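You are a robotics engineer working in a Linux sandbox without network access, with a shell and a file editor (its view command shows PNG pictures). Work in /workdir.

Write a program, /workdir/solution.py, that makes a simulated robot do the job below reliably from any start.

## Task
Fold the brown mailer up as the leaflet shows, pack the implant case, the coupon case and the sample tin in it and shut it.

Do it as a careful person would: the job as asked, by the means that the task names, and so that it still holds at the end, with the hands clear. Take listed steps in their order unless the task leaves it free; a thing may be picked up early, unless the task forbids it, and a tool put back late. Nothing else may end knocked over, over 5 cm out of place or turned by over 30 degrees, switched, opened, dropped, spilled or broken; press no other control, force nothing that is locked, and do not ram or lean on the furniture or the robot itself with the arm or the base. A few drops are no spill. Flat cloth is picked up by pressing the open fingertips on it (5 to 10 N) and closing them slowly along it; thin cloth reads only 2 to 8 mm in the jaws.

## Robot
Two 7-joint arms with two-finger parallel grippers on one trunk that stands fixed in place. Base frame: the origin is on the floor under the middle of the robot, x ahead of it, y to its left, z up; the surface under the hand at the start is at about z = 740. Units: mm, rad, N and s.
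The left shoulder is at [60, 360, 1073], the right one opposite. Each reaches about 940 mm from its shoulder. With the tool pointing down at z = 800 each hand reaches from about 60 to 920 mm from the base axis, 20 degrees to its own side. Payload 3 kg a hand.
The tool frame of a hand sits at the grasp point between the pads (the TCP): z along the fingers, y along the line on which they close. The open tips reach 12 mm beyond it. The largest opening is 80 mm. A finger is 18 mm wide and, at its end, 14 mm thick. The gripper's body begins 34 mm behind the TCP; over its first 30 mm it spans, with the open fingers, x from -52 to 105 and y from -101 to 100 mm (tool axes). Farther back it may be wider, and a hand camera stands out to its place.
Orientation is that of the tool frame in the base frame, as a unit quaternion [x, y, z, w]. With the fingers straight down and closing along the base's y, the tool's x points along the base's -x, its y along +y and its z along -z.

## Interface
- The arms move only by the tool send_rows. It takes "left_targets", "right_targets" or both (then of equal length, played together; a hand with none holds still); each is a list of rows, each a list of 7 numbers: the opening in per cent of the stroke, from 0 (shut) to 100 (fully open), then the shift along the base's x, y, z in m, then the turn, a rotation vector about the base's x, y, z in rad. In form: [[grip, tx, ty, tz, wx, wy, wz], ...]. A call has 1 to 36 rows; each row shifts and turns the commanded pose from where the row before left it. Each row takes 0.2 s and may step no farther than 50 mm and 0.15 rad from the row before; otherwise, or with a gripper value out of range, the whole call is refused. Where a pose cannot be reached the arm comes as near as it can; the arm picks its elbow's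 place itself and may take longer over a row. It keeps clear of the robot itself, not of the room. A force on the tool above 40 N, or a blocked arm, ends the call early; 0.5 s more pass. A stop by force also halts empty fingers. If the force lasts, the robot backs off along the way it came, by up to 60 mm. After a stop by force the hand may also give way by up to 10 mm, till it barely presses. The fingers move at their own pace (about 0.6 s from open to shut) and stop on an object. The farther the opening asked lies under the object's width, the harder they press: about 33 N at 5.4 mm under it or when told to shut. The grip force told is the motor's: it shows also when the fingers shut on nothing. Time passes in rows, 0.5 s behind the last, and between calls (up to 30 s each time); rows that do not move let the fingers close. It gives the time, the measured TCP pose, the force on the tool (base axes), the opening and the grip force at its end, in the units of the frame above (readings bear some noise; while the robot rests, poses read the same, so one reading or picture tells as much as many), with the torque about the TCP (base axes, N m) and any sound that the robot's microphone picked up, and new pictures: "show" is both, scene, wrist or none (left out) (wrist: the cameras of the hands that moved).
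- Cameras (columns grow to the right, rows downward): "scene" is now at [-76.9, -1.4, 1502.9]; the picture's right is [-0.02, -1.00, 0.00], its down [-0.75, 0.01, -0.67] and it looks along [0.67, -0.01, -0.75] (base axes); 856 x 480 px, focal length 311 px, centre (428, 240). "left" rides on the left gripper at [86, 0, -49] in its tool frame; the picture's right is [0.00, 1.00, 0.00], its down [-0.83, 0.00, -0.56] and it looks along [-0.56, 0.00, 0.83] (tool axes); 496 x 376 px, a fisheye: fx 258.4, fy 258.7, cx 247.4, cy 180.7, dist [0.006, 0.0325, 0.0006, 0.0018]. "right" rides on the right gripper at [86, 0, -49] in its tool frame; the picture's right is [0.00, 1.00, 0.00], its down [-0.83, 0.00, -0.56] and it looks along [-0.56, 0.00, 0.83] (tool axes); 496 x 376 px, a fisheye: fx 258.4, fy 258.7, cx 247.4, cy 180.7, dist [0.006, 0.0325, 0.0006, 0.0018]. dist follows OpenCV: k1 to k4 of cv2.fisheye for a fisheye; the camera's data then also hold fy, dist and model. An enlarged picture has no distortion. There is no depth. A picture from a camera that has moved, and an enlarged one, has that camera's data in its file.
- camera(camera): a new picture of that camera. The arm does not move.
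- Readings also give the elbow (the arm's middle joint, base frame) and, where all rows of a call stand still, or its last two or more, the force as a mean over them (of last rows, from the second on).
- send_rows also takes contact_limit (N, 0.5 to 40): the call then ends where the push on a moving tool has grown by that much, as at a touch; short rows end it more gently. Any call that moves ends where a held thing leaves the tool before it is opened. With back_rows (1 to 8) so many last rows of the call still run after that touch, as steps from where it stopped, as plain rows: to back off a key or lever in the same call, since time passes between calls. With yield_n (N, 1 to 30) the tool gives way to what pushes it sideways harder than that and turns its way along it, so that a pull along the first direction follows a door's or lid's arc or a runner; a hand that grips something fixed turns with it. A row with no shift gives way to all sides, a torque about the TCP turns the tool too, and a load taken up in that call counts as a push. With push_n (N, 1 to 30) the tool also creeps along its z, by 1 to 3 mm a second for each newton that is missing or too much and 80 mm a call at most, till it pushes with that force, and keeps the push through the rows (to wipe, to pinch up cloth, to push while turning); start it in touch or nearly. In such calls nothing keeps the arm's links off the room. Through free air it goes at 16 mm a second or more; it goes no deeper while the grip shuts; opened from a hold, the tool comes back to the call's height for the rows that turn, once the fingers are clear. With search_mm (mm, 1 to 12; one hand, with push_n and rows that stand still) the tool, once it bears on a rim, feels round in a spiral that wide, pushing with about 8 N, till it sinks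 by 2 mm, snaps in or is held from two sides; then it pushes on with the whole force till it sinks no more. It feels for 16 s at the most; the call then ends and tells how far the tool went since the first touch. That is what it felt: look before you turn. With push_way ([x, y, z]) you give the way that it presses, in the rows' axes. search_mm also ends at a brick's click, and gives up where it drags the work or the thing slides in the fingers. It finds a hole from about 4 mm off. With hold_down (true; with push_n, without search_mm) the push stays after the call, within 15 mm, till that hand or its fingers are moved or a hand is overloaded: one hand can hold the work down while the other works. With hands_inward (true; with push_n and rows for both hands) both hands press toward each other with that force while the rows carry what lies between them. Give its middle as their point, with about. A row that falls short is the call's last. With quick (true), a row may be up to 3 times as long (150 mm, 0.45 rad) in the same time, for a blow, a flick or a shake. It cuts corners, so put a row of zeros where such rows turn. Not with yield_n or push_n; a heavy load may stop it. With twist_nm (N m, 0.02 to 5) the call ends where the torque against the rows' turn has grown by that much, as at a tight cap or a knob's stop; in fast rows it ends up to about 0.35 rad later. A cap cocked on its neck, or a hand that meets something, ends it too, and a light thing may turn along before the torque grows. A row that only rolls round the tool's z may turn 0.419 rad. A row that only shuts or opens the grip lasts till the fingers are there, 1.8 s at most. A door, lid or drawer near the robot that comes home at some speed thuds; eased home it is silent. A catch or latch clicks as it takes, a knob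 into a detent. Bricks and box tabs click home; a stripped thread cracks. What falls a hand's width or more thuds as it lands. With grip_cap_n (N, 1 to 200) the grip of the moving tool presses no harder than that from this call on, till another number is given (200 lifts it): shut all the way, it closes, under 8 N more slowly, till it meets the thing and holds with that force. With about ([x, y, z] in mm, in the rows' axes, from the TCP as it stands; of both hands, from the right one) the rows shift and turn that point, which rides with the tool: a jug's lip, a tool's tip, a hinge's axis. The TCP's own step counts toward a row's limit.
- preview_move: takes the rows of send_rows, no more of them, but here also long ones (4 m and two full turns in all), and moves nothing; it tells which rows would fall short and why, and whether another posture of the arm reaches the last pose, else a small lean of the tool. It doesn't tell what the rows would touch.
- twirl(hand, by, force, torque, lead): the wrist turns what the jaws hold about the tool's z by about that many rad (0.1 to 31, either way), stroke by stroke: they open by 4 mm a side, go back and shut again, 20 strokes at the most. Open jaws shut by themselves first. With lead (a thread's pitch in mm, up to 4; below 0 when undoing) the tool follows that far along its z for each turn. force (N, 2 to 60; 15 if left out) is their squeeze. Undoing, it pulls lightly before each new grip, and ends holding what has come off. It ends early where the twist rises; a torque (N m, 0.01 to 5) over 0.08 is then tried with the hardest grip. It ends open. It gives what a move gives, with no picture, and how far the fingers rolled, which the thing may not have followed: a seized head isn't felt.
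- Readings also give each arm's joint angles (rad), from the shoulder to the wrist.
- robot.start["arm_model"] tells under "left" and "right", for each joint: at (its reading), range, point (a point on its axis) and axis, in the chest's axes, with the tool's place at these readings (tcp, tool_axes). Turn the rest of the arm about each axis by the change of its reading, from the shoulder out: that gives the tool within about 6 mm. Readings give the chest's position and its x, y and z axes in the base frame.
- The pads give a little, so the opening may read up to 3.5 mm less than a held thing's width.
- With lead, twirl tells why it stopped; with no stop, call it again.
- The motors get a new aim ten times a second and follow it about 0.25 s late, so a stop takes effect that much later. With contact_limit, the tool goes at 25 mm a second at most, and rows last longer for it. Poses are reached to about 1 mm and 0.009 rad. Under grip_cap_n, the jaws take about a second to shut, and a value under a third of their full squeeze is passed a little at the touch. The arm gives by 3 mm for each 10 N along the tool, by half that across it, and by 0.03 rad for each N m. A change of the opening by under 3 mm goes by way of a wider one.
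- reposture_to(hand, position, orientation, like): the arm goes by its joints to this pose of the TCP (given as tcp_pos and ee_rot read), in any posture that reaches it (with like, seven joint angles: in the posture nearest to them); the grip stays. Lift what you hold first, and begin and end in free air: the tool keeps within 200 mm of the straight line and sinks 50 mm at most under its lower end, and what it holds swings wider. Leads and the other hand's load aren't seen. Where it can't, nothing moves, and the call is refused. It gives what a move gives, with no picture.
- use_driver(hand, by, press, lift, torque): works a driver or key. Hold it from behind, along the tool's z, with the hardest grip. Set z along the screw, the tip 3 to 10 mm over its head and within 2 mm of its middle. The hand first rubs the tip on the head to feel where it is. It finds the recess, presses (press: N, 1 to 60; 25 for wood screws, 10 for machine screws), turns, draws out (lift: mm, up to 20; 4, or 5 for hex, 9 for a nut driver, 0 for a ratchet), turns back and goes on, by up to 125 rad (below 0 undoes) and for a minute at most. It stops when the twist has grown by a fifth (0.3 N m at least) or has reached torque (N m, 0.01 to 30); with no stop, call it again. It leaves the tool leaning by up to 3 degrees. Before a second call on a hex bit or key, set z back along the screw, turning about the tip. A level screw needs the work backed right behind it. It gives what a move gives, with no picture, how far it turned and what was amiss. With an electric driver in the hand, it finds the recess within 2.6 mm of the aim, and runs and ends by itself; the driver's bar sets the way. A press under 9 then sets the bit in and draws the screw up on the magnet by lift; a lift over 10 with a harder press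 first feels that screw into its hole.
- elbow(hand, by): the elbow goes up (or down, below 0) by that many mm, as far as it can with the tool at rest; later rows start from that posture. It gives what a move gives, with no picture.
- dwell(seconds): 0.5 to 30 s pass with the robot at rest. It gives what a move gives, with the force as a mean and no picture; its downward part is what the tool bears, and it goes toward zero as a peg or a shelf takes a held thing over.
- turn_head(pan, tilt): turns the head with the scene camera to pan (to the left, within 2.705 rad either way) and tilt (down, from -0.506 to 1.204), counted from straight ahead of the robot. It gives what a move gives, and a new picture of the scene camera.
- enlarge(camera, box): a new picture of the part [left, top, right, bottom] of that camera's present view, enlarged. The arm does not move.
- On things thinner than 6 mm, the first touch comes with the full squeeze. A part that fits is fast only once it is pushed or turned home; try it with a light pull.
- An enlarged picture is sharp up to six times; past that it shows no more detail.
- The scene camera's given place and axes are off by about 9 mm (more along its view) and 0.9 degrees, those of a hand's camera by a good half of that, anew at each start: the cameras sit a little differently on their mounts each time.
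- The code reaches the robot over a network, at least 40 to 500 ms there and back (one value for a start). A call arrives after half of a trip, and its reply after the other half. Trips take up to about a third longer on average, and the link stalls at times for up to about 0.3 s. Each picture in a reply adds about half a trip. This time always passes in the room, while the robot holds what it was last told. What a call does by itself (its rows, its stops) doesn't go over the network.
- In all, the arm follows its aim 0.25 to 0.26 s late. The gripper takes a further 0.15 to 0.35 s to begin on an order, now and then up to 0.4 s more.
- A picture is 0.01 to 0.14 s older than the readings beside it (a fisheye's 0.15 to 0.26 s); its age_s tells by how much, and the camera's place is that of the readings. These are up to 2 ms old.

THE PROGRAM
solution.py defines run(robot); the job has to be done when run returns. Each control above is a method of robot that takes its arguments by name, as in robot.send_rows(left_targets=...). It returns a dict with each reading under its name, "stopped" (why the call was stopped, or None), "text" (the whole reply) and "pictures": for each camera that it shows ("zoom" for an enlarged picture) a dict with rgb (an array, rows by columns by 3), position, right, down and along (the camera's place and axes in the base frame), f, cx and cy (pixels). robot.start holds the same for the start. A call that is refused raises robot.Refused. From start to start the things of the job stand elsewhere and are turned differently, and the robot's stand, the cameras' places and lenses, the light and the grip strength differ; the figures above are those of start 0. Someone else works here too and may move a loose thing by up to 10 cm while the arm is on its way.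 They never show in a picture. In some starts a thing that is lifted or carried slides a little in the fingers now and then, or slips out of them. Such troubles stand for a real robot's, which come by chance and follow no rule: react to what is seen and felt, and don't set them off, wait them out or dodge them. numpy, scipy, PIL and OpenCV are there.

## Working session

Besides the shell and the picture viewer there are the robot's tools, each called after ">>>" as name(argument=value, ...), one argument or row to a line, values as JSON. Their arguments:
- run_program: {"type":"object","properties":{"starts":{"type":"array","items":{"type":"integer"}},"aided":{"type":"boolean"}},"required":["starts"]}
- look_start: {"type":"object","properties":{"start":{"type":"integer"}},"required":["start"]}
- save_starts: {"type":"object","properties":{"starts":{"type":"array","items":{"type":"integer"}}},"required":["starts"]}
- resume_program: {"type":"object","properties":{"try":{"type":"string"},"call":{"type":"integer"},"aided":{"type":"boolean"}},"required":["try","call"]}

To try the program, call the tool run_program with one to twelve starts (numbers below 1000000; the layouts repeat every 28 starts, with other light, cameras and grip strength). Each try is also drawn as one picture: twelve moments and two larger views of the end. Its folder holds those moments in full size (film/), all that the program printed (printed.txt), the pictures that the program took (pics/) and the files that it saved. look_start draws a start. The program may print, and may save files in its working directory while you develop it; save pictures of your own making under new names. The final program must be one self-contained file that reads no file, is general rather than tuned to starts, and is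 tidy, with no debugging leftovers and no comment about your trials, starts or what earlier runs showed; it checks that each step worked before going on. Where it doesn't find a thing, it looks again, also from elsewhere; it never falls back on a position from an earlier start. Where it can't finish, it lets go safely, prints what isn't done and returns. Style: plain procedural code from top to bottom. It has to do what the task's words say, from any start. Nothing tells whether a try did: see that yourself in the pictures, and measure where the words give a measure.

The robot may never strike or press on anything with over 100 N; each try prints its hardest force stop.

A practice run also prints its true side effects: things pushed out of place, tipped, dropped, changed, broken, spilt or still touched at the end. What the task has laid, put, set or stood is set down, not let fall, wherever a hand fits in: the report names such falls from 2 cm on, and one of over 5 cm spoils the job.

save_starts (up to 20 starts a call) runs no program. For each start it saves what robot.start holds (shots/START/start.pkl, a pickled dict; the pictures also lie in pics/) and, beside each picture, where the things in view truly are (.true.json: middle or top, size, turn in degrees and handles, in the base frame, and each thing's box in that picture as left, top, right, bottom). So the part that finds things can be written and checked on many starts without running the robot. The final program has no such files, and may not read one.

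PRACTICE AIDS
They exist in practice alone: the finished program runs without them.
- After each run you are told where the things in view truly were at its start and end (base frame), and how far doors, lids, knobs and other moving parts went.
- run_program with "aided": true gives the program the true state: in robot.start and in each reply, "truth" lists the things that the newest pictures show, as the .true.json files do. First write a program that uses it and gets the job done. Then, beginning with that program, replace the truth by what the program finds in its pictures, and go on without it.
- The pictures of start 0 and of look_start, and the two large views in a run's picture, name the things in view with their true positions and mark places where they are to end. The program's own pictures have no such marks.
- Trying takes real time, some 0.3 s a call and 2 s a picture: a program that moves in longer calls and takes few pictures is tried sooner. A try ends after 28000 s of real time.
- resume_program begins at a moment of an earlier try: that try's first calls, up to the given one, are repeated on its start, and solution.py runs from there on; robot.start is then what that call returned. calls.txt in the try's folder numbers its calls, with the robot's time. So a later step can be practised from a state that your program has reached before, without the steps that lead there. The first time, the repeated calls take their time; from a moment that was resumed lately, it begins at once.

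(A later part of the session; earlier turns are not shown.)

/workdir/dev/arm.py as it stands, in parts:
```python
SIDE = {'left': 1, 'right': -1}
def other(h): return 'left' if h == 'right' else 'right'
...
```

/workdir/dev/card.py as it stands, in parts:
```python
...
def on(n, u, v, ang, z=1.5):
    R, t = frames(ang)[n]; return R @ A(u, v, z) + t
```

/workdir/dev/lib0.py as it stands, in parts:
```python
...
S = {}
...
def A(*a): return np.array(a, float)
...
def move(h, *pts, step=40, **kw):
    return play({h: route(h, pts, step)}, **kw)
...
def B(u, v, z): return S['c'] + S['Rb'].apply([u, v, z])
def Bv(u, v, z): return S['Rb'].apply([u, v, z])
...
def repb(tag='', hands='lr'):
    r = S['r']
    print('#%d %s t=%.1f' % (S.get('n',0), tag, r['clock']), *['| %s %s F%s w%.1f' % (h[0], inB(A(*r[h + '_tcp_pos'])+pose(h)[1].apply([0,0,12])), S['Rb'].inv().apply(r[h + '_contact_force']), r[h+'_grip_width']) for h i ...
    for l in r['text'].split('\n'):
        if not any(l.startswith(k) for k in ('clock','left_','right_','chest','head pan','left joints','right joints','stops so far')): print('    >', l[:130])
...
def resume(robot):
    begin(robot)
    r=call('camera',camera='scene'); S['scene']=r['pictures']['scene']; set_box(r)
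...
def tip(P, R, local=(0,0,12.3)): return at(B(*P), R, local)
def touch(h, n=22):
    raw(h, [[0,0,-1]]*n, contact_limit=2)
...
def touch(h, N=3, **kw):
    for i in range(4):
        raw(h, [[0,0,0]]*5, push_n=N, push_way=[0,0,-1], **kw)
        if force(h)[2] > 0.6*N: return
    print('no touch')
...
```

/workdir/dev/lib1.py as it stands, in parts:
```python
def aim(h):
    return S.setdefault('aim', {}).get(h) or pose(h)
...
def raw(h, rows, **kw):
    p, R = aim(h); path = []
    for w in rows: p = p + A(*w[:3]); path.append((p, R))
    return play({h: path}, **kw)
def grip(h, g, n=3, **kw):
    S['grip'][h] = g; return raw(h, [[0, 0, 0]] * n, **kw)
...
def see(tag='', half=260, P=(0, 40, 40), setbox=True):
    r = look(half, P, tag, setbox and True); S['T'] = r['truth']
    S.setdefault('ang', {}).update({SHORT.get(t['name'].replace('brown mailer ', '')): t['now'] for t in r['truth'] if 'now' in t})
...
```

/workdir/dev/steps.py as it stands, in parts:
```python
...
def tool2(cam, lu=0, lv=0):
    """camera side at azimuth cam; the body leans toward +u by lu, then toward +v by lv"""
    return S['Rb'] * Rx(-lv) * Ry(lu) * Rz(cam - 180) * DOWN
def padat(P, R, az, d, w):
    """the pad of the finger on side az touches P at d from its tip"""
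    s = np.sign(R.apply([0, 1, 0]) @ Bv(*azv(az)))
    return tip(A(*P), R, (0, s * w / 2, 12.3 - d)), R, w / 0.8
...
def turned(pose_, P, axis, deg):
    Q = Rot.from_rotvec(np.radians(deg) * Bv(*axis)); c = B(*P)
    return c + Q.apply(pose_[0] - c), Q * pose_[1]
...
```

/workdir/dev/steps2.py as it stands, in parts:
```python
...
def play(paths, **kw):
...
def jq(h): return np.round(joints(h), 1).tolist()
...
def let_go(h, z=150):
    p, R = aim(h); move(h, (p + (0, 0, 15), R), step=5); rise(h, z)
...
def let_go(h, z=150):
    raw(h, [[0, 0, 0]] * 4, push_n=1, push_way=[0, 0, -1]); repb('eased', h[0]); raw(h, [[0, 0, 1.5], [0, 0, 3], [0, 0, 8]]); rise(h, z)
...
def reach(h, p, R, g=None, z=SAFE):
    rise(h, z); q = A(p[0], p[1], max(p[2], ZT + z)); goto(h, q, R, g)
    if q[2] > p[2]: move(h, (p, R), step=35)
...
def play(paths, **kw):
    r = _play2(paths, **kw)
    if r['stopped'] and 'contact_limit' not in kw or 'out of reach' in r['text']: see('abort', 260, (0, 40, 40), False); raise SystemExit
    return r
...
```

```bash
cd /workdir; cat dev/lib1.py dev/steps.py dev/steps2.py dev/e38.py; cat dev/geo.py
```

```text
def aim(h):
    return S.setdefault('aim', {}).get(h) or pose(h)
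def sync(h):
    p, R = pose(h); F = A(*S['r'][h + '_contact_force'])
    if np.linalg.norm(F) < 2: F = 0 * F
    z = R.apply([0, 0, 1])
    S.setdefault('aim', {})[h] = (p - 0.15 * F - 0.15 * z * (F @ z), R)
def play(paths, **kw):
    rows = {}
    for h in paths:
        fine, last = [], aim(h)
        for w in paths[h]: fine += [x + tuple(w[2:3]) for x in line(last[0], last[1], w[0], w[1], 45, 0.14)]; last = w
        paths[h] = fine
    n = max(len(v) for v in paths.values())
    for h, path in paths.items():
        p, R = aim(h); rows[h] = []
        for i in range(n):
            w = path[min(i, len(path) - 1)]
            if len(w) > 2 and w[2] is not None: S['grip'][h] = w[2]
            rows[h].append([float(S['grip'][h]), *((w[0] - p) / 1000).tolist(), *(w[1] * R.inv()).as_rotvec().tolist()])
            p, R = w[0], w[1]
        S['aim'][h] = (p, R)
    for i in range(0, n, 36):
        r = call('send_rows', **{h + '_targets': rr[i:i + 36] for h, rr in rows.items()}, **kw)
        if r['stopped']: break
    for h in paths:
        if r['stopped'] or 'push_n' in kw or 'yield_n' in kw or np.linalg.norm(pose(h)[0] - aim(h)[0]) > 12: sync(h)
    if r['stopped'] and 'contact_limit' not in kw or 'out of reach' in r['text']: repb('TROUBLE')
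    return r
def route(h, pts, step=40, turn=0.13):
    p, R = aim(h); out = []
    for w in pts:
        q, Q = w[0], (w[1] if w[1] is not None else R)
        seg = line(p, R, A(*q), Q, w[3] if len(w) > 3 else step, turn)
        if len(w) > 2 and w[2] is not None: seg = [s + (w[2],) for s in seg]
        out += seg; p, R = A(*q), Q
    return out
def raw(h, rows, **kw):
    p, R = aim(h); path = []
    for w in rows: p = p + A(*w[:3]); path.append((p, R))
    return play({h: path}, **kw)
def grip(h, g, n=3, **kw):
    S['grip'][h] = g; return raw(h, [[0, 0, 0]] * n, **kw)
def rise(h, z):
    p, R = aim(h)
    if p[2] < ZT + z: move(h, (A(p[0], p[1], ZT + z), R), step=30)
_goto = goto
def goto(h, p, R, grip=None):
    r = _goto(h, p, R, grip); S.setdefault('aim', {})[h] = (A(*p), R); return r
def home(h, z=260):
    rise(h, z); goto(h, A(430, SIDE[h] * 400, ZT + z + 20), DOWN)
def truth(name):
    return [t for t in S['T'] if t['name'] == name][0]
def see(tag='', half=260, P=(0, 40, 40), setbox=True):
    r = look(half, P, tag, setbox and True); S['T'] = r['truth']
    S.setdefault('ang', {}).update({SHORT.get(t['name'].replace('brown mailer ', '')): t['now'] for t in r['truth'] if 'now' in t})
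def set_box(r):
    T = [t for t in r['truth'] if t['name'] == 'brown mailer']
    if T: t = T[0]; S['c'] = A(t['centre'][0], t['centre'][1], ZT); S['Rb'] = Rz(t['yaw'])
def holder(h, P, R, N, g=0, z=120):
    goto(h, tip((P[0], P[1], z), R), R, g); move(h, (tip((P[0], P[1], 13), R), R), step=25); hold(h, N)
def shift_item(h, name, to):
    t = truth(name); R = Rz((t['yaw'] + 90) % 180 - 90) * DOWN; p = A(*t['centre'][:2], ZT + 18)
    goto(h, p + (0, 0, 90), R, 100); move(h, (p, R), step=20); grip(h, 0)
    move(h, (p + (0, 0, 30), R), (A(*to, ZT + 48), R), (A(*to, ZT + 19), R, None, 10)); grip(h, 100); rise(h, 130)
def hold_for(h, N): hold(h, N)
def flap_up(h, az, hinge, L, side, final=112, lean=15):
    """friction-lift the flap whose hinge lies `hinge` from the middle toward azimuth az"""
    o = A(np.cos(np.radians(az)), np.sin(np.radians(az))); s = A(-o[1], o[0]) * side
    def W(r, z, l=0):
        R = tool(az, l, az); return tip((*(o * (hinge + r) + s), z), R), R
    goto(h, *W(L + 16, 100), 0); move(h, W(L + 16, 8), step=25); touch(h, 2)
    edge_lift(h, o, L, inB(pose(h)[0])[:2] @ o - hinge - L - 9); repb('lift')
    move(h, W(L + 20, 36), W(L + 20, 8), step=15); see('stage1', 200, (*(o * hinge), 20))
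    k = L / 62
    move(h, W(L + 16, 4), W(L + 7, 4), W(L + 1, 16 * k), W(L - 7 * k, 27 * k), W(40 * k, 38 * k, lean / 2), W(11, 42 * k, lean),
         W(10.5 + 44 * k * np.cos(np.radians(final)), 44 * k * np.sin(np.radians(final)), lean), step=6); repb('in')
    move(h, W(L, 48, lean), W(L, 130, 0), step=20); see('stage2', 200, (*(o * hinge), 20))
def pinch_wall(h, v, sgn, ang, L, cam, u=0, z=34):
    """pinch an upright-ish wall whose hinge is at v and that leans toward sgn*v"""
    R = tool(cam); d = sgn * max(0, L * np.cos(np.radians(ang)) - 22)
    goto(h, tip((u, v + d, 130), R), R, 100)
    move(h, (tip((u, v + d, z), R), R, 100, 25), (tip((u, v, z), R), R, 60, 4), (tip((u, v, z), R), R, 0)); grip(h, 0); repb('pinch')
def carry_over(h, top=156):
    p, R = aim(h); off = inB(p) - A(0, 220, 1.5)
    def P(b, l, extra=0):
        q = on('Lid', 0, 220, {'B': b, 'Lid': l}); d = q - A(0, 51.5, 1.5)
        return (B(*(q + off + extra * d / np.linalg.norm(d))), R)
    def go(*pts):
        play({h: [P(*w) for w in pts]}); repb(str(pts[-1])); look(260, (0, 80, 80))
    go(*[(b, 0, 1.5) for b in range(4, 41, 4)])
    go(*[(b, 0, 1.5) for b in range(44, 77, 4)])
    go(*[(b, 0, 1) for b in range(72, 23, -6)])
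    go((30, -10), (36, -20), (42, -28), (50, -36), (60, -45))
    go(*[(b, -45 - (b - 60) * 0.3) for b in range(66, 121, 6)])
    go(*[(b, -45 - (b - 60) * 0.3) for b in range(126, top + 1, 6)])
    go(*[(b, -40) for b in (150, 140, 130, 120, 110, 100, 90)])
    grip(h, 60, 4); raw(h, [[0, 0, 15]] * 4); see('free')
def both(paths, **kw): return play(paths, **kw)
def cage(c1, yaw1=-90):
    c0, Rb0 = S['c'].copy(), S['Rb']; yaw0 = Rb0.as_euler('xyz', degrees=True)[2]; d = 1 if yaw0 > yaw1 else -1
    def W(h, c, z):
        s = -SIDE[h]; R = tool(0 if s > 0 else 180); return tip((s * (146.4 + c), -s * d * (66.5 + c), z), R), R
    for h in SIDE: goto(h, *W(h, 8, 100), 0)
    play({h: route(h, [W(h, 8, 6)], 25) for h in SIDE})
    for h in SIDE: touch(h, 2)
    repb('down'); z = {h: aim(h)[0][2] - ZT - 12.3 + 0.9 for h in SIDE}; print(z)
    play({h: route(h, [W(h, 1, z[h])], 3) for h in SIDE}); repb('caged')
    n = int(max(abs(yaw1 - yaw0) / 3, np.linalg.norm(c1 - c0) / 8)) + 1; P = {h: [] for h in SIDE}
    for k in range(1, n + 1):
        S['c'] = c0 + (c1 - c0) * k / n; S['Rb'] = Rz(yaw0 + (yaw1 - yaw0) * k / n)
        for h in SIDE: P[h].append(W(h, 2, z[h]))
    play(P); repb('moved')
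    play({h: route(h, [W(h, 5, z[h]), W(h, 5, 100)], 25) for h in SIDE})
def azv(az): return A(np.cos(np.radians(az)), np.sin(np.radians(az)), 0)
UP = A(0, 0, 1)
def lean_on(h, o, N):
    way = Bv(*-o).tolist()
    for i in range(6):
        raw(h, [[0, 0, 0]] * 5, push_n=N, push_way=way)
        if force(h) @ o > 0.7 * N: break
    repb('load'); return way
def pry(h, az, hinge, L, side, N=5, top=80):
    o = azv(az); s = A(-o[1], o[0], 0) * side; R = tool(az + 180)
    goto(h, tip(o * (hinge + L + 16) + s + UP * 100, R), R, 0); move(h, (tip(o * (hinge + L + 14) + s + UP * 6, R), R), step=25); settle(h, 0.8)
    repb('low'); way = lean_on(h, o, N)
    p, R = aim(h); E0 = inB(p + R.apply([9, 0, 10.3]))
    def W(z, lam, over=0):
        R = tool(az + 180, lam, az)
        return tip(E0 + o * (np.sqrt(L * L - z * z) - L - over) + UP * z, R, (9, 0, 10.3)), R
    play({h: [W(z, l) for z, l in ((3, 3), (7, 7), (12, 11), (18, 12), (25, 12), (32, 12), (40, 12))]}, push_n=N, push_way=way); repb('lift')
    E0 = E0 + o * (o @ (inB(aim(h)[0]) - inB(W(40, 12)[0])))
    play({h: [W(z, 12, min(3, (z - 40) / 7)) for z in range(50, top + 1, 10)] + [W(top - 5, 12, -5), W(top - 10, 8, -20), W(top, 3, -40)]}); repb('pried')
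    see('', 260, (0, 120, 40))
def pad(az, cam, lean, w):
    R = tool(cam, lean, az); s = np.sign(R.apply([0, 1, 0]) @ Bv(*azv(az)))
    return R, s
def tipz(h): p, R = pose(h); return (p + R.apply([0, 0, 12.3]))[2] - ZT
def cage(c1, yaw1=-90):
    c0, Rb0 = S['c'].copy(), S['Rb']; yaw0 = Rb0.as_euler('xyz', degrees=True)[2]; d = 1 if yaw0 > yaw1 else -1
    def W(h, c, z):
        s = -SIDE[h]; R = tool(0 if s > 0 else 180); return tip((s * (146.4 + c), -s * d * (66.5 + c), z), R), R
    for h in SIDE: goto(h, *W(h, 8, 100), 0)
    play({h: route(h, [W(h, 8, 8)], 25) for h in SIDE})
    z = {h: 2.0 for h in SIDE}
    def level(c):
        for i in range(3):
            play({h: route(h, [W(h, c, z[h])], 2) for h in SIDE})
            e = {h: 1.4 - tipz(h) for h in SIDE}
            if max(map(abs, e.values())) < 0.35: break
            for h in SIDE: z[h] += 0.8 * e[h]
        repb('level')
    level(8); level(2)
    n = int(max(abs(yaw1 - yaw0) / 1.5, np.linalg.norm(c1 - c0) / 4)) + 1; P = {h: [] for h in SIDE}
    for k in range(1, n + 1):
        S['c'] = c0 + (c1 - c0) * k / n; S['Rb'] = Rz(yaw0 + (yaw1 - yaw0) * k / n)
        for h in SIDE: P[h].append(W(h, 2, z[h]))
        if k % 12 == 0 or k == n:
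            play(P); repb('moved'); P = {h: [] for h in SIDE}
            for h in SIDE: z[h] += 0.7 * (1.4 - tipz(h))
    play({h: route(h, [W(h, 3, z[h] + 6), W(h, 5, 100)], 25) for h in SIDE})
def settle(h, z):
    for i in range(5):
        e = z - tipz(h)
        if abs(e) < 0.3: break
        n = int(abs(e) / 1.5) + 1; raw(h, [[0, 0, 0.9 * e / n]] * n)
def padpose(P, az, cam, lam, d, w=80):
    R, s = pad(az, cam, lam, w); return tip(A(*P), R, (0, s * w / 2, 12.3 - d)), R
def seesaw(edge, u=-25):
    ve = inB(A(edge, S['c'][1], ZT))[1]; print('edge v', ve)
    def Wa(lean, tilt, z=0):
        R, s = pad(-90, 0, lean, 80); t = np.radians(tilt); r = ve + 111
        return tip((u, ve - r * np.cos(t), 3 + z - r * np.sin(t)), R, (0, s * 54, 12.3)), R
    goto('left', *padpose((u, 288, 120), 90, 180, 12, 0), 100); goto('right', *Wa(16, 0, 100), 100)
    play({'left': route('left', [padpose((u, 290, 12), 90, 180, 12, 0)], 20), 'right': route('right', [Wa(16, 0, 5)], 20)})
    play({'right': [Wa(16, t) for t in (-4, 0, 3, 6, 9, 12, 14)]}); repb('pressed'); see('', 260, (0, 80, 40), False)
    move('left', padpose((u, 281, 12), 90, 180, 12, 0), padpose((u, 273, 12), 90, 180, 12, 0), step=2.5); repb('in'); see('', 260, (0, 80, 40), False)
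    play({'right': [Wa(l, t) for l, t in ((12, 13), (8, 10), (5, 7), (2, 3), (0, 0), (-1.5, -3))]}); repb('rocked'); see('', 260, (0, 80, 40), False)
    touch('right', 20, hold_down=True); repb('held'); see('', 260, (0, 80, 40), True)
    p, R = aim('left'); s = pad(90, 180, 12, 80)[1]; E = inB(p + R.apply([0, s * 40, 12.3 - 20])); print('edge', E)
    H = A(0, 51.5, 1.5); r = np.hypot(*(E - H)[1:]); t0 = np.degrees(np.arctan2(*(E - H)[:0:-1]))
    def P(t):
        q = r - min(4, (t - t0) * 0.25); return H + A(u, q * np.cos(np.radians(t)), q * np.sin(np.radians(t)))
    play({'left': [padpose(P(t), 90, 180, 12, 20) for t in np.arange(t0 + 2, 30, 2.5)]}); repb('30'); see('', 260, (0, 120, 60), False)
    play({'left': [padpose(P(t), 90, 180, 12 * (65 - t) / 35, 20) for t in np.arange(30, 66, 5)]}); repb('65'); see('', 260, (0, 80, 100), False)
    move('left', padpose(P(45) + (0, 8, 0), 90, 180, 0, 20), padpose(P(30) + (0, 12, 10), 90, 180, 0, 0), padpose(P(30) + (0, 12, 80), 90, 180, 0, 0), step=15); see('free', 260, (0, 80, 100))
def tool2(cam, lu=0, lv=0):
    """camera side at azimuth cam; the body leans toward +u by lu, then toward +v by lv"""
    return S['Rb'] * Rx(-lv) * Ry(lu) * Rz(cam - 180) * DOWN
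def padat(P, R, az, d, w):
    """the pad of the finger on side az touches P at d from its tip"""
    s = np.sign(R.apply([0, 1, 0]) @ Bv(*azv(az)))
    return tip(A(*P), R, (0, s * w / 2, 12.3 - d)), R, w / 0.8
def side_holder(h, u=155, N=25, lean=18, g=75):
    s = -SIDE[h]; R = tool2(0 if s > 0 else 180, s * lean)
    goto(h, tip((s * u, 0, 120), R), R, g); move(h, (tip((s * u, 0, 11), R), R), step=25); hold(h, N); repb('holder')
def front_wall(h='left', u=60, top=155):
    R = tool2(180, -8, -22)
    def E(t, r=69): t = np.radians(t); return A(u, -51.5 - r * np.cos(t), 1.5 + r * np.sin(t))
    goto(h, *padat(E(0) + (0, -14, 110), R, -90, 22, 80)[:2], 100)
    move(h, padat(E(0) + (0, -14, 30), R, -90, 22, 80), step=25); move(h, padat(E(0) + (0, -12, 0), R, -90, 22, 80), padat(E(0) + (0, -2, 0), R, -90, 22, 80), step=8); repb('at edge')
    play({h: [padat(E(t, 71 - min(3, t / 12)), R, -90, 22, 80) for t in range(3, 43, 3)]}); repb('42'); see('', 220, (0, -20, 30), False)
    play({h: [padat(E(t), R, -90, 20, 80) for t in range(48, 111, 6)]}); repb('108'); see('', 220, (0, -20, 30), False)
    def T(t, r=50):
        n = A(0, -np.sin(np.radians(t)), -np.cos(np.radians(t)))
        return padat(E(t, r) + 1.5 * n, R, -90, 0, 80)
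    play({h: [T(t) for t in range(114, top + 1, 6)] + [T(top)]}); repb('top'); see('', 220, (0, -20, 30), False)
    play({h: [T(t) for t in range(top - 10, 70, -10)]}); raw(h, [[0, 0, 25]] * 4); see('free', 220, (0, -20, 30), False)
def tuck_pose(b, l, d, u, r=38, lu=-5):
    """hand that pinches the tuck r from its crease; d is the tuck's direction"""
    R = tool2(180, lu, 90 - d); t = np.radians(d)
    return B(*(on('Lid', u, 220, {'B': b, 'Lid': l}) + r * A(0, np.cos(t), np.sin(t)))), R
def raise_back(h='left', u=30, b0=19):
    def E(t, r=230.5): t = np.radians(t); return A(u, 51.5 + r * np.cos(t), 1.5 + r * np.sin(t))
    def P(t, r, d=24): return padat(E(t, r), tool2(180, -5, 12 * min(1, (90 - t) / 40)), 90, d, 80)
    p, R, g = P(b0, 244)
    goto(h, p + (0, 0, 70), R, 100); move(h, (p, R), step=20)
    play({h: [P(b0, 238), P(b0, 233)] + [P(t, 231 - min(3, (t - b0) / 5)) for t in np.arange(b0 + 3, 91, 4)] + [P(90, 228)]}); repb('90'); see('', 260, (0, 50, 120), False)
    R = tool2(180, -5, 0)
    play({h: [padat(E(90), R, 90, 36, w) for w in (80, 60, 40, 20, 3)] + [tuck_pose(90, 0, 90, u) + (0,)] * 3}); repb('pinched'); see('', 260, (0, 50, 120), False)
def chain_to(h, u, a, b, n):
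    play({h: [tuck_pose(*(A(*a) + (A(*b) - A(*a)) * k / n), u) for k in range(1, n + 1)]}); repb(str(b)); see('', 260, (0, 80, 100), False)
def grasp_on(panel, u, v, az, ang, flip=False, back=0):
    """hand lying in the panel's plane, its wrist toward azimuth az of the flat blank"""
    Q, t = frames(ang)[panel]; z = -azv(az); y = UP * (-1 if flip else 1)
    R = S['Rb'] * Rot.from_matrix(Q @ np.c_[np.cross(y, z), y, z])
    return B(*(Q @ (A(u, v, 1.5) - back * z) + t)), R
def dwell(s): return call('dwell', seconds=s)
def raise_back(h='left', u=30, b0=19):
    def E(t, r=230.5): t = np.radians(t); return A(u, 51.5 + r * np.cos(t), 1.5 + r * np.sin(t))
    def P(t, r, d=24): return padat(E(t, r), tool2(180, -5, 12 * min(1, (90 - t) / 40)), 90, d, 80)
    p, R, g = P(b0, 244)
    goto(h, p + (0, 0, 70), R, 100); move(h, (p, R), step=20)
    play({h: [P(b0, 238), P(b0, 233)] + [P(t, 231 - min(3, (t - b0) / 5)) for t in np.arange(b0 + 3, 91, 4)] + [P(90, 228)]}); dwell(3); repb('90'); see('', 260, (0, 50, 120), False)
    play({h: [P(t, 229) for t in range(84, 38, -7)]}); raw(h, [[0, 0, 20]] * 4); see('free', 260, (0, 50, 120), False)
def lid_back(h='left', b0=48):
    def G(b, l, back=0): return grasp_on('Lid', -85, 205, 140, {'B': b, 'Lid': l}, True, back)
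    goto(h, *G(b0, 0, 110), 100); move(h, G(b0, 0), step=20); see('astride', 260, (0, 80, 80), False); grip(h, 0, 5); repb('pinched')
< truncated lines 239-253 >
... at va, for the corner (s, t)"""
    psi = np.arcsin((v - va) / 94); c = A(s * (u - 47 * np.cos(psi)), t * (v + va) / 2, z)
    R = tool2(-90 + s * t * np.degrees(psi)); return tip(c, R), R
EAR = [(128, 93, 35, 46), (128, 84, 50, 46), (128, 60, 50, 46), (124, 38, 50, 46), (110, 22, 50, 44), (92, 20, 46, 42), (78, 28, 44, 42), (69, 38, 44, 42)]
def ear(h, t, first=False):
    s = -SIDE[h]; W = lambda p, dz=0: ear_pose(s, t, *p[:3], p[3] + dz)
    if first: goto(h, *W(EAR[0], 110), 100)
    move(h, W(EAR[0], 70), W(EAR[0]), step=20)
    for p in EAR[1:]:
        r = move(h, W(p), step=6); repb(str(p), h[0]); see('', 200, (0, 0, 40), False)
        if r['stopped']: raise SystemExit
    dwell(2)
    move(h, W((80, 24, 38, 44)), W((104, 16, 34, 46)), W((124, 20, 30, 50)), step=10); move(h, W((124, 20, 30, 116)), step=20); see('free', 200, (0, 0, 40), False)
def turned(pose_, P, axis, deg):
    Q = Rot.from_rotvec(np.radians(deg) * Bv(*axis)); c = B(*P)
    return c + Q.apply(pose_[0] - c), Q * pose_[1]
def wall_grip(s, f=90, u=55, r=52):
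    R = tool2(0 if s > 0 else 180, s * 28); return turned((B(s * u, -51.5, 1.5 + r), R), (0, -51.5, 1.5), (1, 0, 0), 90 - f)
def pinch_front(h, f):
    s = -SIDE[h]; p, R = wall_grip(s, f); back = R.apply([0, 0, -1])
    goto(h, p + 90 * back + (0, 0, 40), R, 100); move(h, (p + 60 * back, R), (p, R), step=20); grip(h, 0, 5); repb('pinch')
    play({h: [wall_grip(s, a) for a in np.linspace(f, 90, 8)]}); see('upright', 220, (0, 0, 40), False)
def side_lift(h):
    s = -SIDE[h]; g = other(h); p0 = aim(g); az = 0 if s > 0 else 180
    roll = lambda a: turned(p0, (-s * 93.5, 0, 0), (0, -s, 0), a)
    play({g: [roll(a) for a in (2, 4, 6, 8, 10)]}); repb('rolled'); see('', 300, (0, 0, 40), False)
    def E(o, r=145): t = np.radians(o); return A(s * (93.5 + r * np.cos(t)), 0, 1.5 + r * np.sin(t))
    def P(o, r, d=22): return padat(E(o, r), tool2(-90, s * 15 * min(1, (90 - o) / 40)), az, d, 80)
    p, R, _ = P(16, 165); goto(h, p + (0, 0, 90), R, 100); move(h, (p, R), step=20); move(h, P(18, 152), P(20, 146), step=4); repb('ramp')
    play({h: [P(o, 145) for o in np.linspace(22, 40, 8)], g: [roll(a) for a in np.linspace(9, 0, 8)]}); repb('40'); see('', 300, (0, 0, 40), False)
    touch(g, 10, hold_down=True); repb('held'); see('', 300, (0, 0, 40), True)
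    play({h: [P(o, 143) for o in np.linspace(44, 94, 12)]}); repb('94'); see('', 300, (0, 0, 40), False)
    play({h: [P(o, 143) for o in np.linspace(88, 40, 7)]}); raw(h, [[0, 0, 20]] * 3); see('free', 300, (0, 0, 40), False)
def side_roll(h, o0):
    s = -SIDE[h]; R = tool2(-90)
    def K(u, z, w): return tip((s * (u + w / 2), 0, z), R), R, w / 0.8
    def E(o, d=18): t = np.radians(o); return K(93.5 + 145 * np.cos(t) + 16, 1.5 + 145 * np.sin(t) - d, 46)
    def F(phi, r): t = np.radians(phi); return K(90 - r * np.sin(t) + 5 * np.cos(t) + 14, 70 + r * np.cos(t) + 4 * np.sin(t), 46)
    def G(psi, r): t = np.radians(psi); u = 86.7 - r * np.cos(t) - 1.5 * np.sin(t); return K(u, 70.5 - r * np.sin(t) + 1.5 * np.cos(t), 95.5 - u)
    p = E(o0 - 12)[0]; move(h, (p + (0, 0, 75), R, 57), (p, R), step=20)
    def go(tag, path):
        r = play({h: path}); repb(tag); see('', 220, (s * 60, 0, 40), False)
        if r['stopped']: raise SystemExit
    go('up', [E(o) for o in np.arange(o0 - 8, 91, 4)])
    go('45', [F(a, 55) for a in range(5, 46, 7)]); go('90', [F(a, 52) for a in range(50, 91, 8)])
    go('down 40', [G(a, 36) for a in range(0, 41, 8)]); go('down 70', [G(a, 40) for a in range(46, 71, 6)])
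    go('down 88', [G(a, 42) for a in range(74, 89, 4)])
    go('squeeze', [G(90, 42)[:2] + (0,)] * 5)
    go('open', [G(90, 42)[:2] + (45,)] * 4); raw(h, [[0, 0, 20]] * 5); see('free', 220, (0, 0, 40), False)
def play0(paths, **kw): return _play(paths, **kw)
_play = play
def play(paths, **kw):
    import re
    for k in range(6):
        fine = {}
        for h in paths:
            fine[h], last = [], aim(h)
            for w in paths[h]: fine[h] += [x + tuple(w[2:3]) for x in line(last[0], last[1], w[0], w[1], 45, 0.14)]; last = w
        n = max(map(len, fine.values())); done = 0
        for i in range(0, n, 36):
            r = _play({h: (p[i:i + 36] or p[-1:]) for h, p in fine.items()}, **kw)
            if r['stopped']: break
        if not r['stopped'] or 'left the tool' not in r['text']: return r
        done = i + int(re.search(r'stopped in row (\d+)', r['text']).group(1)) - 1 if 'stopped in row' in r['text'] else n
        paths = {h: (p[done:] or p[-1:]) for h, p in fine.items()}
    return r
def posture(h, p, R, tilts=(20, 10, 30, 40, 0)):
    best = None
    for k, tilt in enumerate(tilts):
        for q7 in (-2.4, -0.8, 0.8):
            q = ik(h, p, R, A(0.2, 0.3, 0.2, 2.0, 0, 1.0, q7), np.radians(tilt))
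            if q is None: continue
            cost = 0.05 * k + np.sum(np.maximum(0, 0.6 - margin(h, q)) ** 2) * 4 + 0.05 * (q[0] ** 2 + q[2] ** 2) + 0.1 * q[4] ** 2 + 2 * max(0, 0.3 - q[5])
            if best is None or cost < best[0]: best = cost, q
    return None if best is None else best[1]
_goto2 = goto
def goto(h, p, R, grip=None):
    r = _goto2(h, p, R, grip)
    if np.linalg.norm(pose(h)[0] - p) > 8: repb('GOTO FAILED'); raise SystemExit
    return r
def jq(h): return np.round(joints(h), 1).tolist()
def front_wall(h='left', u=60, top=156):
    R = tool2(180, -8, -22)
    def E(t, r=69): t = np.radians(t); return A(u, -51.5 - r * np.cos(t), 1.5 + r * np.sin(t))
    goto(h, *padat(E(0) + (0, -14, 110), R, -90, 22, 80)[:2], 100)
    move(h, padat(E(0) + (0, -14, 30), R, -90, 22, 80), step=25); move(h, padat(E(0) + (0, -12, 0), R, -90, 22, 80), padat(E(0) + (0, -2, 0), R, -90, 22, 80), step=8)
    play({h: [padat(E(t, 71 - min(3, t / 12)), R, -90, 22, 80) for t in range(3, 43, 3)]}); repb('42')
    def T(t, r=54):
        n = A(0, -np.sin(np.radians(t)), -np.cos(np.radians(t)))
        return padat(E(t, r) + 1.5 * n, R, -90, 0, 80)
    play({h: [padat(E(t), R, -90, 20, 80) for t in range(48, 111, 6)] + [T(t) for t in range(114, 139, 6)]}); repb('138')
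    for t in range(144, 170, 3):
        play({h: [T(t)] * 2}); repb('t%d' % t, 'l'); see('', 220, (0, -20, 30), False)
        if np.linalg.norm(force(h)) > 17: break
    play({h: [T(t) for t in range(top - 10, 80, -10)]}); raw(h, [[0, 0, 25]] * 4); see('free', 220, (0, -20, 30), True)
def lid_back(h='left', b0=46):
    def G(b, l, back=0): return grasp_on('Lid', -85, 205, 140, {'B': b, 'Lid': l}, True, back)
    goto(h, *G(b0, 0, 110), 100); move(h, G(b0, 0), step=20); grip(h, 0, 5); repb('pinched'); print(jq(h))
    W = [(b0, 0), (b0 + 7, -25), (75, -50), (110, -80), (135, -100), (144, -106), (87, -61)]
    for a, b in zip(W, W[1:]):
        n = int(np.abs(A(*a) - b).max() / 3.5) + 2
        play({h: [G(*(A(*a) + (A(*b) - A(*a)) * k / n)) for k in range(1, n + 1)]}); repb(str(b)); see('', 260, (0, 80, 80), False)
    grip(h, 60, 4); move(h, G(87, -61, 110), step=20); see('free', 260, (0, 80, 80), True)
def let_go(h, z=150):
    p, R = aim(h); move(h, (p + (0, 0, 15), R), step=5); rise(h, z)
def carry(h, to, f=80):
    s = -SIDE[h]; R = tool2(0 if s > 0 else 180)
    def W(a): return B(s * 35, -51.5 - 56 * np.cos(np.radians(a)), 57), R
    goto(h, W(f)[0] + (0, 0, 80), R, 100); move(h, W(f), step=20); move(h, W(90) + (30,), step=3); grip(h, 0, 4); repb('pinch')
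    let_go(other(h)); home(other(h))
    c0 = S['c']; S['c'] = A(*to, ZT); S['Rb'] = Rz(-90); R = tool2(0 if s > 0 else 180)
    move(h, W(90), step=8); grip(h, 60, 4); rise(h, 150); see('carried', 260, (0, 40, 40), False)
def side_holder(h, u=155, N=25, lean=18, g=75):
    s = -SIDE[h]; R = tool2(0 if s > 0 else 180, s * lean)
    goto(h, tip((s * u, 0, 120), R), R, g); move(h, (tip((s * u, 0, 9), R), R), step=25); hold(h, N); repb('holder'); print(jq(h))
EARS = [(131, 78, 48, 38), (128, 60, 48, 38), (124, 38, 48, 38), (110, 22, 48, 38), (92, 20, 46, 38), (78, 28, 44, 38), (69, 38, 44, 38)]
def ear(h, t, first=False):
    s = -SIDE[h]; W = lambda p, dz=0: ear_pose(s, t, *p[:3], p[3] + dz)
    start = [(160, 94, 39, 46), (160, 94, 63, 38), (134, 94, 63, 38)] if t > 0 else [(131, 104, 39, 38)]
    if first: goto(h, *W(start[0], 110), 100)
    move(h, W(start[0], 80), W(start[0]), step=20)
    for p in start[1:] + EARS:
        r = move(h, W(p), step=6); repb(str(p), h[0]); see('', 200, (0, 0, 40), False)
        if r['stopped']: raise SystemExit
    move(h, W((80, 24, 38, 40)), W((104, 16, 34, 44)), W((124, 20, 30, 50)), step=10); move(h, W((124, 20, 30, 126)), step=20); see('free', 200, (0, 0, 40), True); print(jq(h))
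def postures(h, p, R):
    found = []
    for tilt in (0, 10, 20, 30, 40, 50):
        for q7 in (-2.4, -0.8, 0.8):
            q = ik(h, p, R, A(0.2, 0.3, 0.2, 2.0, 0, 1.0, q7), np.radians(tilt))
            if q is None or any(np.abs(q - k).max() < 0.1 for _, k in found): continue
            room = gap(q, joints('right')) if h == 'left' else gap(joints('left'), q)
            cost = ((tilt - 25) / 60) ** 2 + np.sum(np.maximum(0, 0.6 - margin(h, q)) ** 2) * 4 + 0.05 * (q[0] ** 2 + q[2] ** 2) + 0.05 * q[4] ** 2 + 2 * max(0, 0.3 - q[5]) + max(0, 40 - room) / 40
            found.append((cost, q))
    return [q for _, q in sorted(found, key=lambda f: f[0])]
def goto(h, p, R, grip=None):
    if 'arm' not in S: arm_setup(S['robot'].start if 'arm_model' in S['robot'].start else ARM0)
    if grip is not None and grip != S['grip'][h]:
        S['grip'][h] = grip; raw(h, [[0, 0, 0]])
    for like in [{'like': q.tolist()} for q in postures(h, p, R)[:4]] + [{}]:
        try: r = call('reposture_to', hand=h, position=[float(x) for x in p], orientation=R.as_quat().tolist(), **like)
        except S['robot'].Refused as e: print('   refused', h, np.round(like.get('like', 0), 1).tolist()); continue
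        if np.linalg.norm(pose(h)[0] - p) < 8: S.setdefault('aim', {})[h] = (A(*p), R); return r
        repb('GOTO SHORT'); sync(h)
    raise SystemExit
def let_go(h, z=150):
    raw(h, [[0, 0, 0]] * 4, push_n=1, push_way=[0, 0, -1]); repb('eased', h[0]); raw(h, [[0, 0, 1.5], [0, 0, 3], [0, 0, 8]]); rise(h, z)
SAFE = 240
def reach(h, p, R, g=None, z=SAFE):
    rise(h, z); q = A(p[0], p[1], max(p[2], ZT + z)); goto(h, q, R, g)
    if q[2] > p[2]: move(h, (p, R), step=35)
def home(h): reach(h, A(430, SIDE[h] * 400, ZT + SAFE + 20), DOWN)
_play2 = play
def play(paths, **kw):
    r = _play2(paths, **kw)
    if r['stopped'] and 'contact_limit' not in kw or 'out of reach' in r['text']: see('abort', 260, (0, 40, 40), False); raise SystemExit
    return r
def carry(h, to, f=86):
    s = -SIDE[h]; R = tool2(0 if s > 0 else 180)
    def W(a): return B(s * 35, -51.5 - 56 * np.cos(np.radians(a)), 57), R
    reach(h, *W(f), 100); move(h, W(90) + (30,), step=3); grip(h, 0, 4); repb('pinch')
    let_go(other(h)); home(other(h))
    S['c'] = A(*to, ZT); S['Rb'] = Rz(-90); R = tool2(0 if s > 0 else 180)
    move(h, W(90), step=8); grip(h, 60, 4); rise(h, 150); see('carried', 260, (0, 40, 40), False)
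def side_holder(h, u=155, N=25, lean=18, g=75):
    s = -SIDE[h]; R = tool2(0 if s > 0 else 180, s * lean)
    reach(h, tip((s * u, 0, 30), R), R, g); move(h, (tip((s * u, 0, 8), R), R), step=10); hold(h, N); repb('holder'); print(jq(h))
EARS = [(131, 80, 48, 36), (128, 60, 48, 38), (124, 38, 48, 38), (110, 22, 48, 38), (92, 20, 46, 38), (78, 28, 44, 38), (69, 38, 44, 38)]
def ear(h, t, first=False, show=True):
    s = -SIDE[h]; W = lambda p, dz=0: ear_pose(s, t, *p[:3], p[3] + dz)
    start = [(162, 101, 39, 50), (162, 101, 66, 34), (134, 101, 66, 34)] if t > 0 else [(131, 104, 39, 36)]
    if first: reach(h, *W(start[0], 80), 100)
    move(h, W(start[0], 80), W(start[0]), step=20)
    if show:
        for p in start[1:] + EARS: move(h, W(p), step=6); repb(str(p), h[0]); see('', 200, (0, 0, 40), False)
    else: move(h, *[W(p) for p in start[1:] + EARS], step=6); repb('over', h[0]); see('', 200, (0, 0, 40), False)
    move(h, W((80, 24, 38, 40)), W((104, 16, 34, 44)), W((124, 20, 30, 50)), step=10); move(h, W((124, 20, 30, 126)), step=20); see('free', 200, (0, 0, 40), True); print(jq(h))
def run(robot):
    resume(robot); S['grip']={'left':60,'right':75}
    carry('left',(490,0)); side_holder('right',180,20,5); see('', 260, (0, 40, 40), True)
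    ear('left',-1,True,False); ear('left',1)
    side_holder('left',180,20,5); let_go('right'); see('', 260, (0, 40, 40), True)
    ear('right',-1,True,False); ear('right',1,False,False)
exec(open('/workdir/dev/lib0.py').read()); exec(open('/workdir/dev/arm.py').read()); exec(open('/workdir/dev/card.py').read())
S['c']=A(0,0,0); S['Rb']=Rz(0)
def _samples(poly):
    poly=np.array(poly,float); pts=[]
    for a,b in zip(poly,np.roll(poly,-1,0)):
        n=int(np.linalg.norm(b-a)/2.5)+1; pts+=[a+(b-a)*k/n for k in range(n)]
    lo,hi=poly.min(0),poly.max(0)
    pts+=[(u,v) for u in np.arange(lo[0],hi[0],5) for v in np.arange(lo[1],hi[1],5) if cv2.pointPolygonTest(poly.astype(np.float32),(float(u),float(v)),False)>0]
    return np.c_[np.array(pts),np.full(len(pts),1.5)]
SAMP={n:_samples(p[3]) for n,p in PANELS.items()}
def sd_box(P,lo,hi):
    c=(A(*lo)+A(*hi))/2; d=np.abs(P-c)-(A(*hi)-A(*lo))/2
    return np.linalg.norm(np.maximum(d,0),axis=1)+np.minimum(d.max(1),0)
def sd_seg(P,a,b,r):
    a,b=A(*a),A(*b); s=np.clip((P-a)@(b-a)/max((b-a)@(b-a),1e-9),0,1); return np.linalg.norm(P-a-s[:,None]*(b-a),axis=1)-r
def sd_cyl(P,z0,z1,r):
    d=np.c_[np.hypot(P[:,0],P[:,1])-r,np.abs(P[:,2]-(z0+z1)/2)-abs(z1-z0)/2]
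    return np.linalg.norm(np.maximum(d,0),axis=1)+np.minimum(d.max(1),0)
def hand_sd(P,w):
    Q=P.copy(); Q[:,1]=np.abs(Q[:,1])-w/2
    return {'tip':sd_box(Q,(-9,0,-8),(9,14,12.3)),
            'finger':np.minimum(sd_box(Q,(-9.5,2,-22),(9.5,20,-8)),sd_box(Q,(-10.5,0,-36),(10.5,26,-22))),
            'body':np.minimum(sd_box(P,(-23,-101,-70),(23,101,-34)),sd_box(P,(-31,-101,-103),(31,101,-70))),
            'bb':sd_box(P,(-52,-22,-88),(-20,22,-42)),
            'cam':np.minimum(sd_seg(P,(88,0,-54),(88,0,-54),22),sd_seg(P,(88,0,-60),(35,0,-105),7)),
            'wrist':sd_cyl(P,-260,-108,52)}
def hand_pts(w):
    g=np.mgrid[-60:116:4,-104:105:4,-262:16:4].reshape(3,-1).T.astype(float)
    d=np.min(list(hand_sd(g,w).values()),0); return g[(d<=0)&(d>-4.1)]
_HP={}
def clear(p,R,w,ang,thr=6,skip=()):
    """p,R: tcp pose in box frame"""
    out=[]; F=frames(ang); M=R.as_matrix()
    for n,P in SAMP.items():
        L=((P@F[n][0].T+F[n][1])-p)@M
        for part,d in hand_sd(L,w).items():
            if d.min()-1.5<thr and (part,n) not in skip: out.append('%s-%s %.0f'%(part,n,d.min()-1.5))
    k=round(w/4)*4
    if k not in _HP: _HP[k]=hand_pts(k)
    H=_HP[k]; z=(H@M.T+p)[:,2]; zb=z[H[:,2]<-30].min()
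    if zb<thr+4: out.append('table %.0f'%zb)
    return ', '.join(out)
def apart(p1,R1,w1,p2,R2,w2):
    k=round(w1/4)*4
    if k not in _HP: _HP[k]=hand_pts(k)
    L=(R1.apply(_HP[k])+p1-p2)@R2.as_matrix(); D=hand_sd(L,w2); n=min(D,key=lambda n:D[n].min())
    return '%s %.0f'%(n,D[n].min())
```

```bash
cd /workdir; ls runs | tail -5; ls runs/062_start13; ls runs/062_start13/pics | tail -5; ls runs/062_start13/film; ls start0 start0/pics; tail -5 runs/062_start13/calls.txt; grep -n "def ear_pose" -A5 dev/steps.py
```

```text
058_start13
059_start13
060_start13
061_start13
062_start13
calls.txt
film
film.png
pics
printed.txt
solution.py
203_zoom.png
207_zoom.json
207_zoom.png
210_zoom.json
210_zoom.png
00_58s.png
01_69s.png
02_87s.png
03_99s.png
04_114s.png
05_130s.png
06_148s.png
07_167s.png
08_186s.png
09_208s.png
10_244s.png
11_267s.png
start0:
pics

start0/pics:
000_left.json
000_left.png
000_right.json
000_right.png
000_scene.json
000_scene.png
171 262.8 s send_rows
172 262.9 s enlarge
173 265.2 s send_rows
174 266.6 s send_rows
175 266.7 s enlarge
186:def ear_pose(s, t, u, v, va, z):
187-    """outer finger at (u, v), inner finger at va, for the corner (s, t)"""
188-    psi = np.arcsin((v - va) / 94); c = A(s * (u - 47 * np.cos(psi)), t * (v + va) / 2, z)
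189-    R = tool2(-90 + s * t * np.degrees(psi)); return tip(c, R), R
190-EAR = [(128, 93, 35, 46), (128, 84, 50, 46), (128, 60, 50, 46), (124, 38, 50, 46), (110, 22, 50, 44), (92, 20, 46, 42), (78, 28, 44, 42), (69, 38, 44, 42)]
191-def ear(h, t, first=False):
```

View /workdir/start0/pics/000_scene.png

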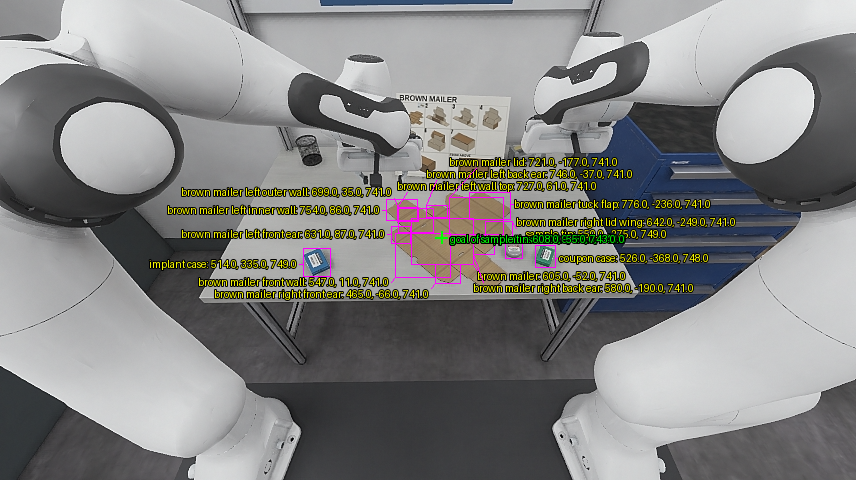

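View /workdir/runs/062_start13/pics/210_zoom.png

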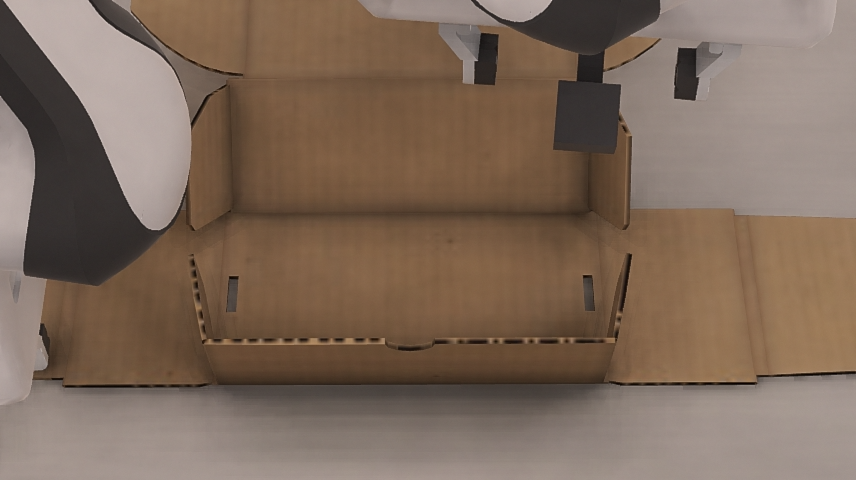

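```bash
cd /workdir; ls pics | head -50; ls runs | head -70 | tr '\n' ' '; nproc; free -g
```

```text
m.png
002_start0 003_start1 004_start1 005_start1 006_start1 007_start1 008_start1 009_start1 010_start1 011_start1 012_start8 013_start8 014_start8 015_start8 016_start1 017_start1 018_start1 019_start1 020_start8 021_start1 022_start1 023_start1 024_start1 025_start5 026_start5 027_start5 028_start5 029_start5 030_start1 031_start1 032_start1 033_start5 034_start5 035_start5 036_start5 037_start5 038_start5 039_start13 040_start13 041_start13 042_start13 043_start13 044_start13 045_start13 046_start13 047_start13 048_start13 049_start13 050_start13 051_start13 052_start13 053_start13 054_start13 055_start13 056_start13 057_start13 058_start13 059_start13 060_start13 061_start13 062_start13 2
               total        used        free      shared  buff/cache   available
Mem:               3           0           3           0           0           3
Swap:              0           0           0
```

```bash
cd /workdir; cat > dev/steps3.py <<'EOF'
def ear_grip(s, b=90, lean=6):
    R = tool2(-90, 0, lean); return B(*on('eRB' if s > 0 else 'eLB', s * 121, 101.5, {'B': b, 'eRB': 90, 'eLB': 90})), R
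def pinch_ear(h, b0):
    s = -SIDE[h]; p, R = ear_grip(s, b0, 28); back = R.apply([0, 0, -1]); o = Bv(s * 6, 0, 0)
    move(h, (p + o + 70 * back, R, 60), step=25); move(h, (p + o + 40 * back, R), (p + o, R), step=15); move(h, (p, R, 20), step=3); grip(h, 0, 4); repb('ear pinched'); see('', 220, (0, 0, 40), False)
    play({h: [ear_grip(s, b, 6 + 22 * (90 - b) / (90 - b0)) for b in np.linspace(b0, 90, 12)]}); repb('upright'); see('', 220, (0, 0, 40), False)
def nudge_front(h, u):
    R = tool2(-90, 0, -12)
    move(h, (tip((u, -105, 130), R), R, 0), (tip((u, -105, 45), R), R), step=25); move(h, (tip((u, -62, 45), R), R), step=6); repb('nudged'); see('', 220, (0, 0, 40), False)
    move(h, (tip((u, -85, 45), R), R), step=6); move(h, (tip((u, -85, 130), R), R), step=25); see('', 220, (0, 0, 40), True)
def side_lift(h, v=-22, lv=-12):
    s = -SIDE[h]; g = other(h); p0 = aim(g); az = 0 if s > 0 else 180
    roll = lambda a: turned(p0, (-s * 93.5, 0, 0), (0, -s, 0), a)
    def E(o, r=145): t = np.radians(o); return A(s * (93.5 + r * np.cos(t)), v, 1.5 + r * np.sin(t))
    def P(o, r, d=22, w=80): return padat(E(o, r), tool2(-90, s * 15 * min(1, (90 - o) / 40), lv * min(1, max(0, o - 30) / 30)), az, d, w)
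    p, R, _ = P(16, 165); move(h, (p + (0, 0, 110), R, 100), step=30)
    play({g: [roll(a) for a in (2, 4, 6, 8, 10)]}); repb('rolled'); see('', 300, (0, 0, 40), False)
    move(h, (p, R), step=20); move(h, P(18, 152), P(20, 146), step=4); repb('ramp')
    play({h: [P(o, 145) for o in np.linspace(22, 40, 8)], g: [roll(a) for a in np.linspace(9, 0, 8)]}); repb('40'); see('', 300, (0, 0, 40), False)
    touch(g, 20, hold_down=True); repb('held'); see('', 300, (0, 0, 40), True)
    play({h: [P(o, 143, 22, w) for o, w in zip(np.linspace(44, 94, 12), np.linspace(76, 30, 12))]}); repb('94'); see('', 300, (0, 0, 40), False)
    play({h: [P(o, 143, 22, 30) for o in np.linspace(88, 40, 7)]}); raw(h, [[0, 0, 20]] * 3); see('free', 300, (0, 0, 40), False)
def side_roll(h, o0, v=-26, lv=-12):
    s = -SIDE[h]; R = tool2(-90, 0, lv)
    def K(u, z, w): return tip((s * (u + w / 2), v, z), R), R, w / 0.8
    def E(o, d=18): t = np.radians(o); return K(93.5 + 145 * np.cos(t) + 16, 1.5 + 145 * np.sin(t) - d, 46)
    def F(phi, r): t = np.radians(phi); return K(90 - r * np.sin(t) + 5 * np.cos(t) + 14, 70 + r * np.cos(t) + 4 * np.sin(t), 46)
    def G(psi, r): t = np.radians(psi); u = 86.7 - r * np.cos(t) - 1.5 * np.sin(t); return K(u, 70.5 - r * np.sin(t) + 1.5 * np.cos(t), 95.5 - u)
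    p = E(o0 - 12)[0]; move(h, (p + (0, 0, 75), R, 57), (p, R), step=20)
    def go(tag, path): play({h: path}); repb(tag); see('', 220, (s * 60, 0, 40), False)
    go('up', [E(o) for o in np.arange(o0 - 8, 91, 4)])
    go('45', [F(a, 55) for a in range(5, 46, 7)]); go('90', [F(a, 52) for a in range(50, 91, 8)])
    go('down 40', [G(a, 36) for a in range(0, 41, 8)]); go('down 70', [G(a, 40) for a in range(46, 71, 6)])
    go('down 88', [G(a, 42) for a in range(74, 89, 4)])
    go('squeeze', [G(90, 42)[:2] + (0,)] * 5)
EOF
cat > mk.sh <<'EOF'
#!/bin/sh
cat dev/lib0.py dev/arm.py dev/card.py dev/lib1.py dev/steps.py dev/steps2.py dev/steps3.py dev/$1.py > solution.py
EOF
cat > dev/e39.py <<'EOF'
def run(robot):
    resume(robot); S['grip']={'left':75,'right':100}
    pinch_ear('right', 56); touch('right', 15, hold_down=True); repb('pressed'); see('', 220, (0, 0, 40), True)
    let_go('left', 130); print(jq('left'))
    R = tool2(-90, 0, -12); reach('left', tip((-60, -105, 130), R), R, 0)
    nudge_front('left', -60)
    raw('right', [[0,0,0]]*4, push_n=4, push_way=[0,0,-1])
    side_lift('left'); side_roll('left', S['ang']['oL'])
EOF
./mk.sh e39
```

```text
(no output)
```

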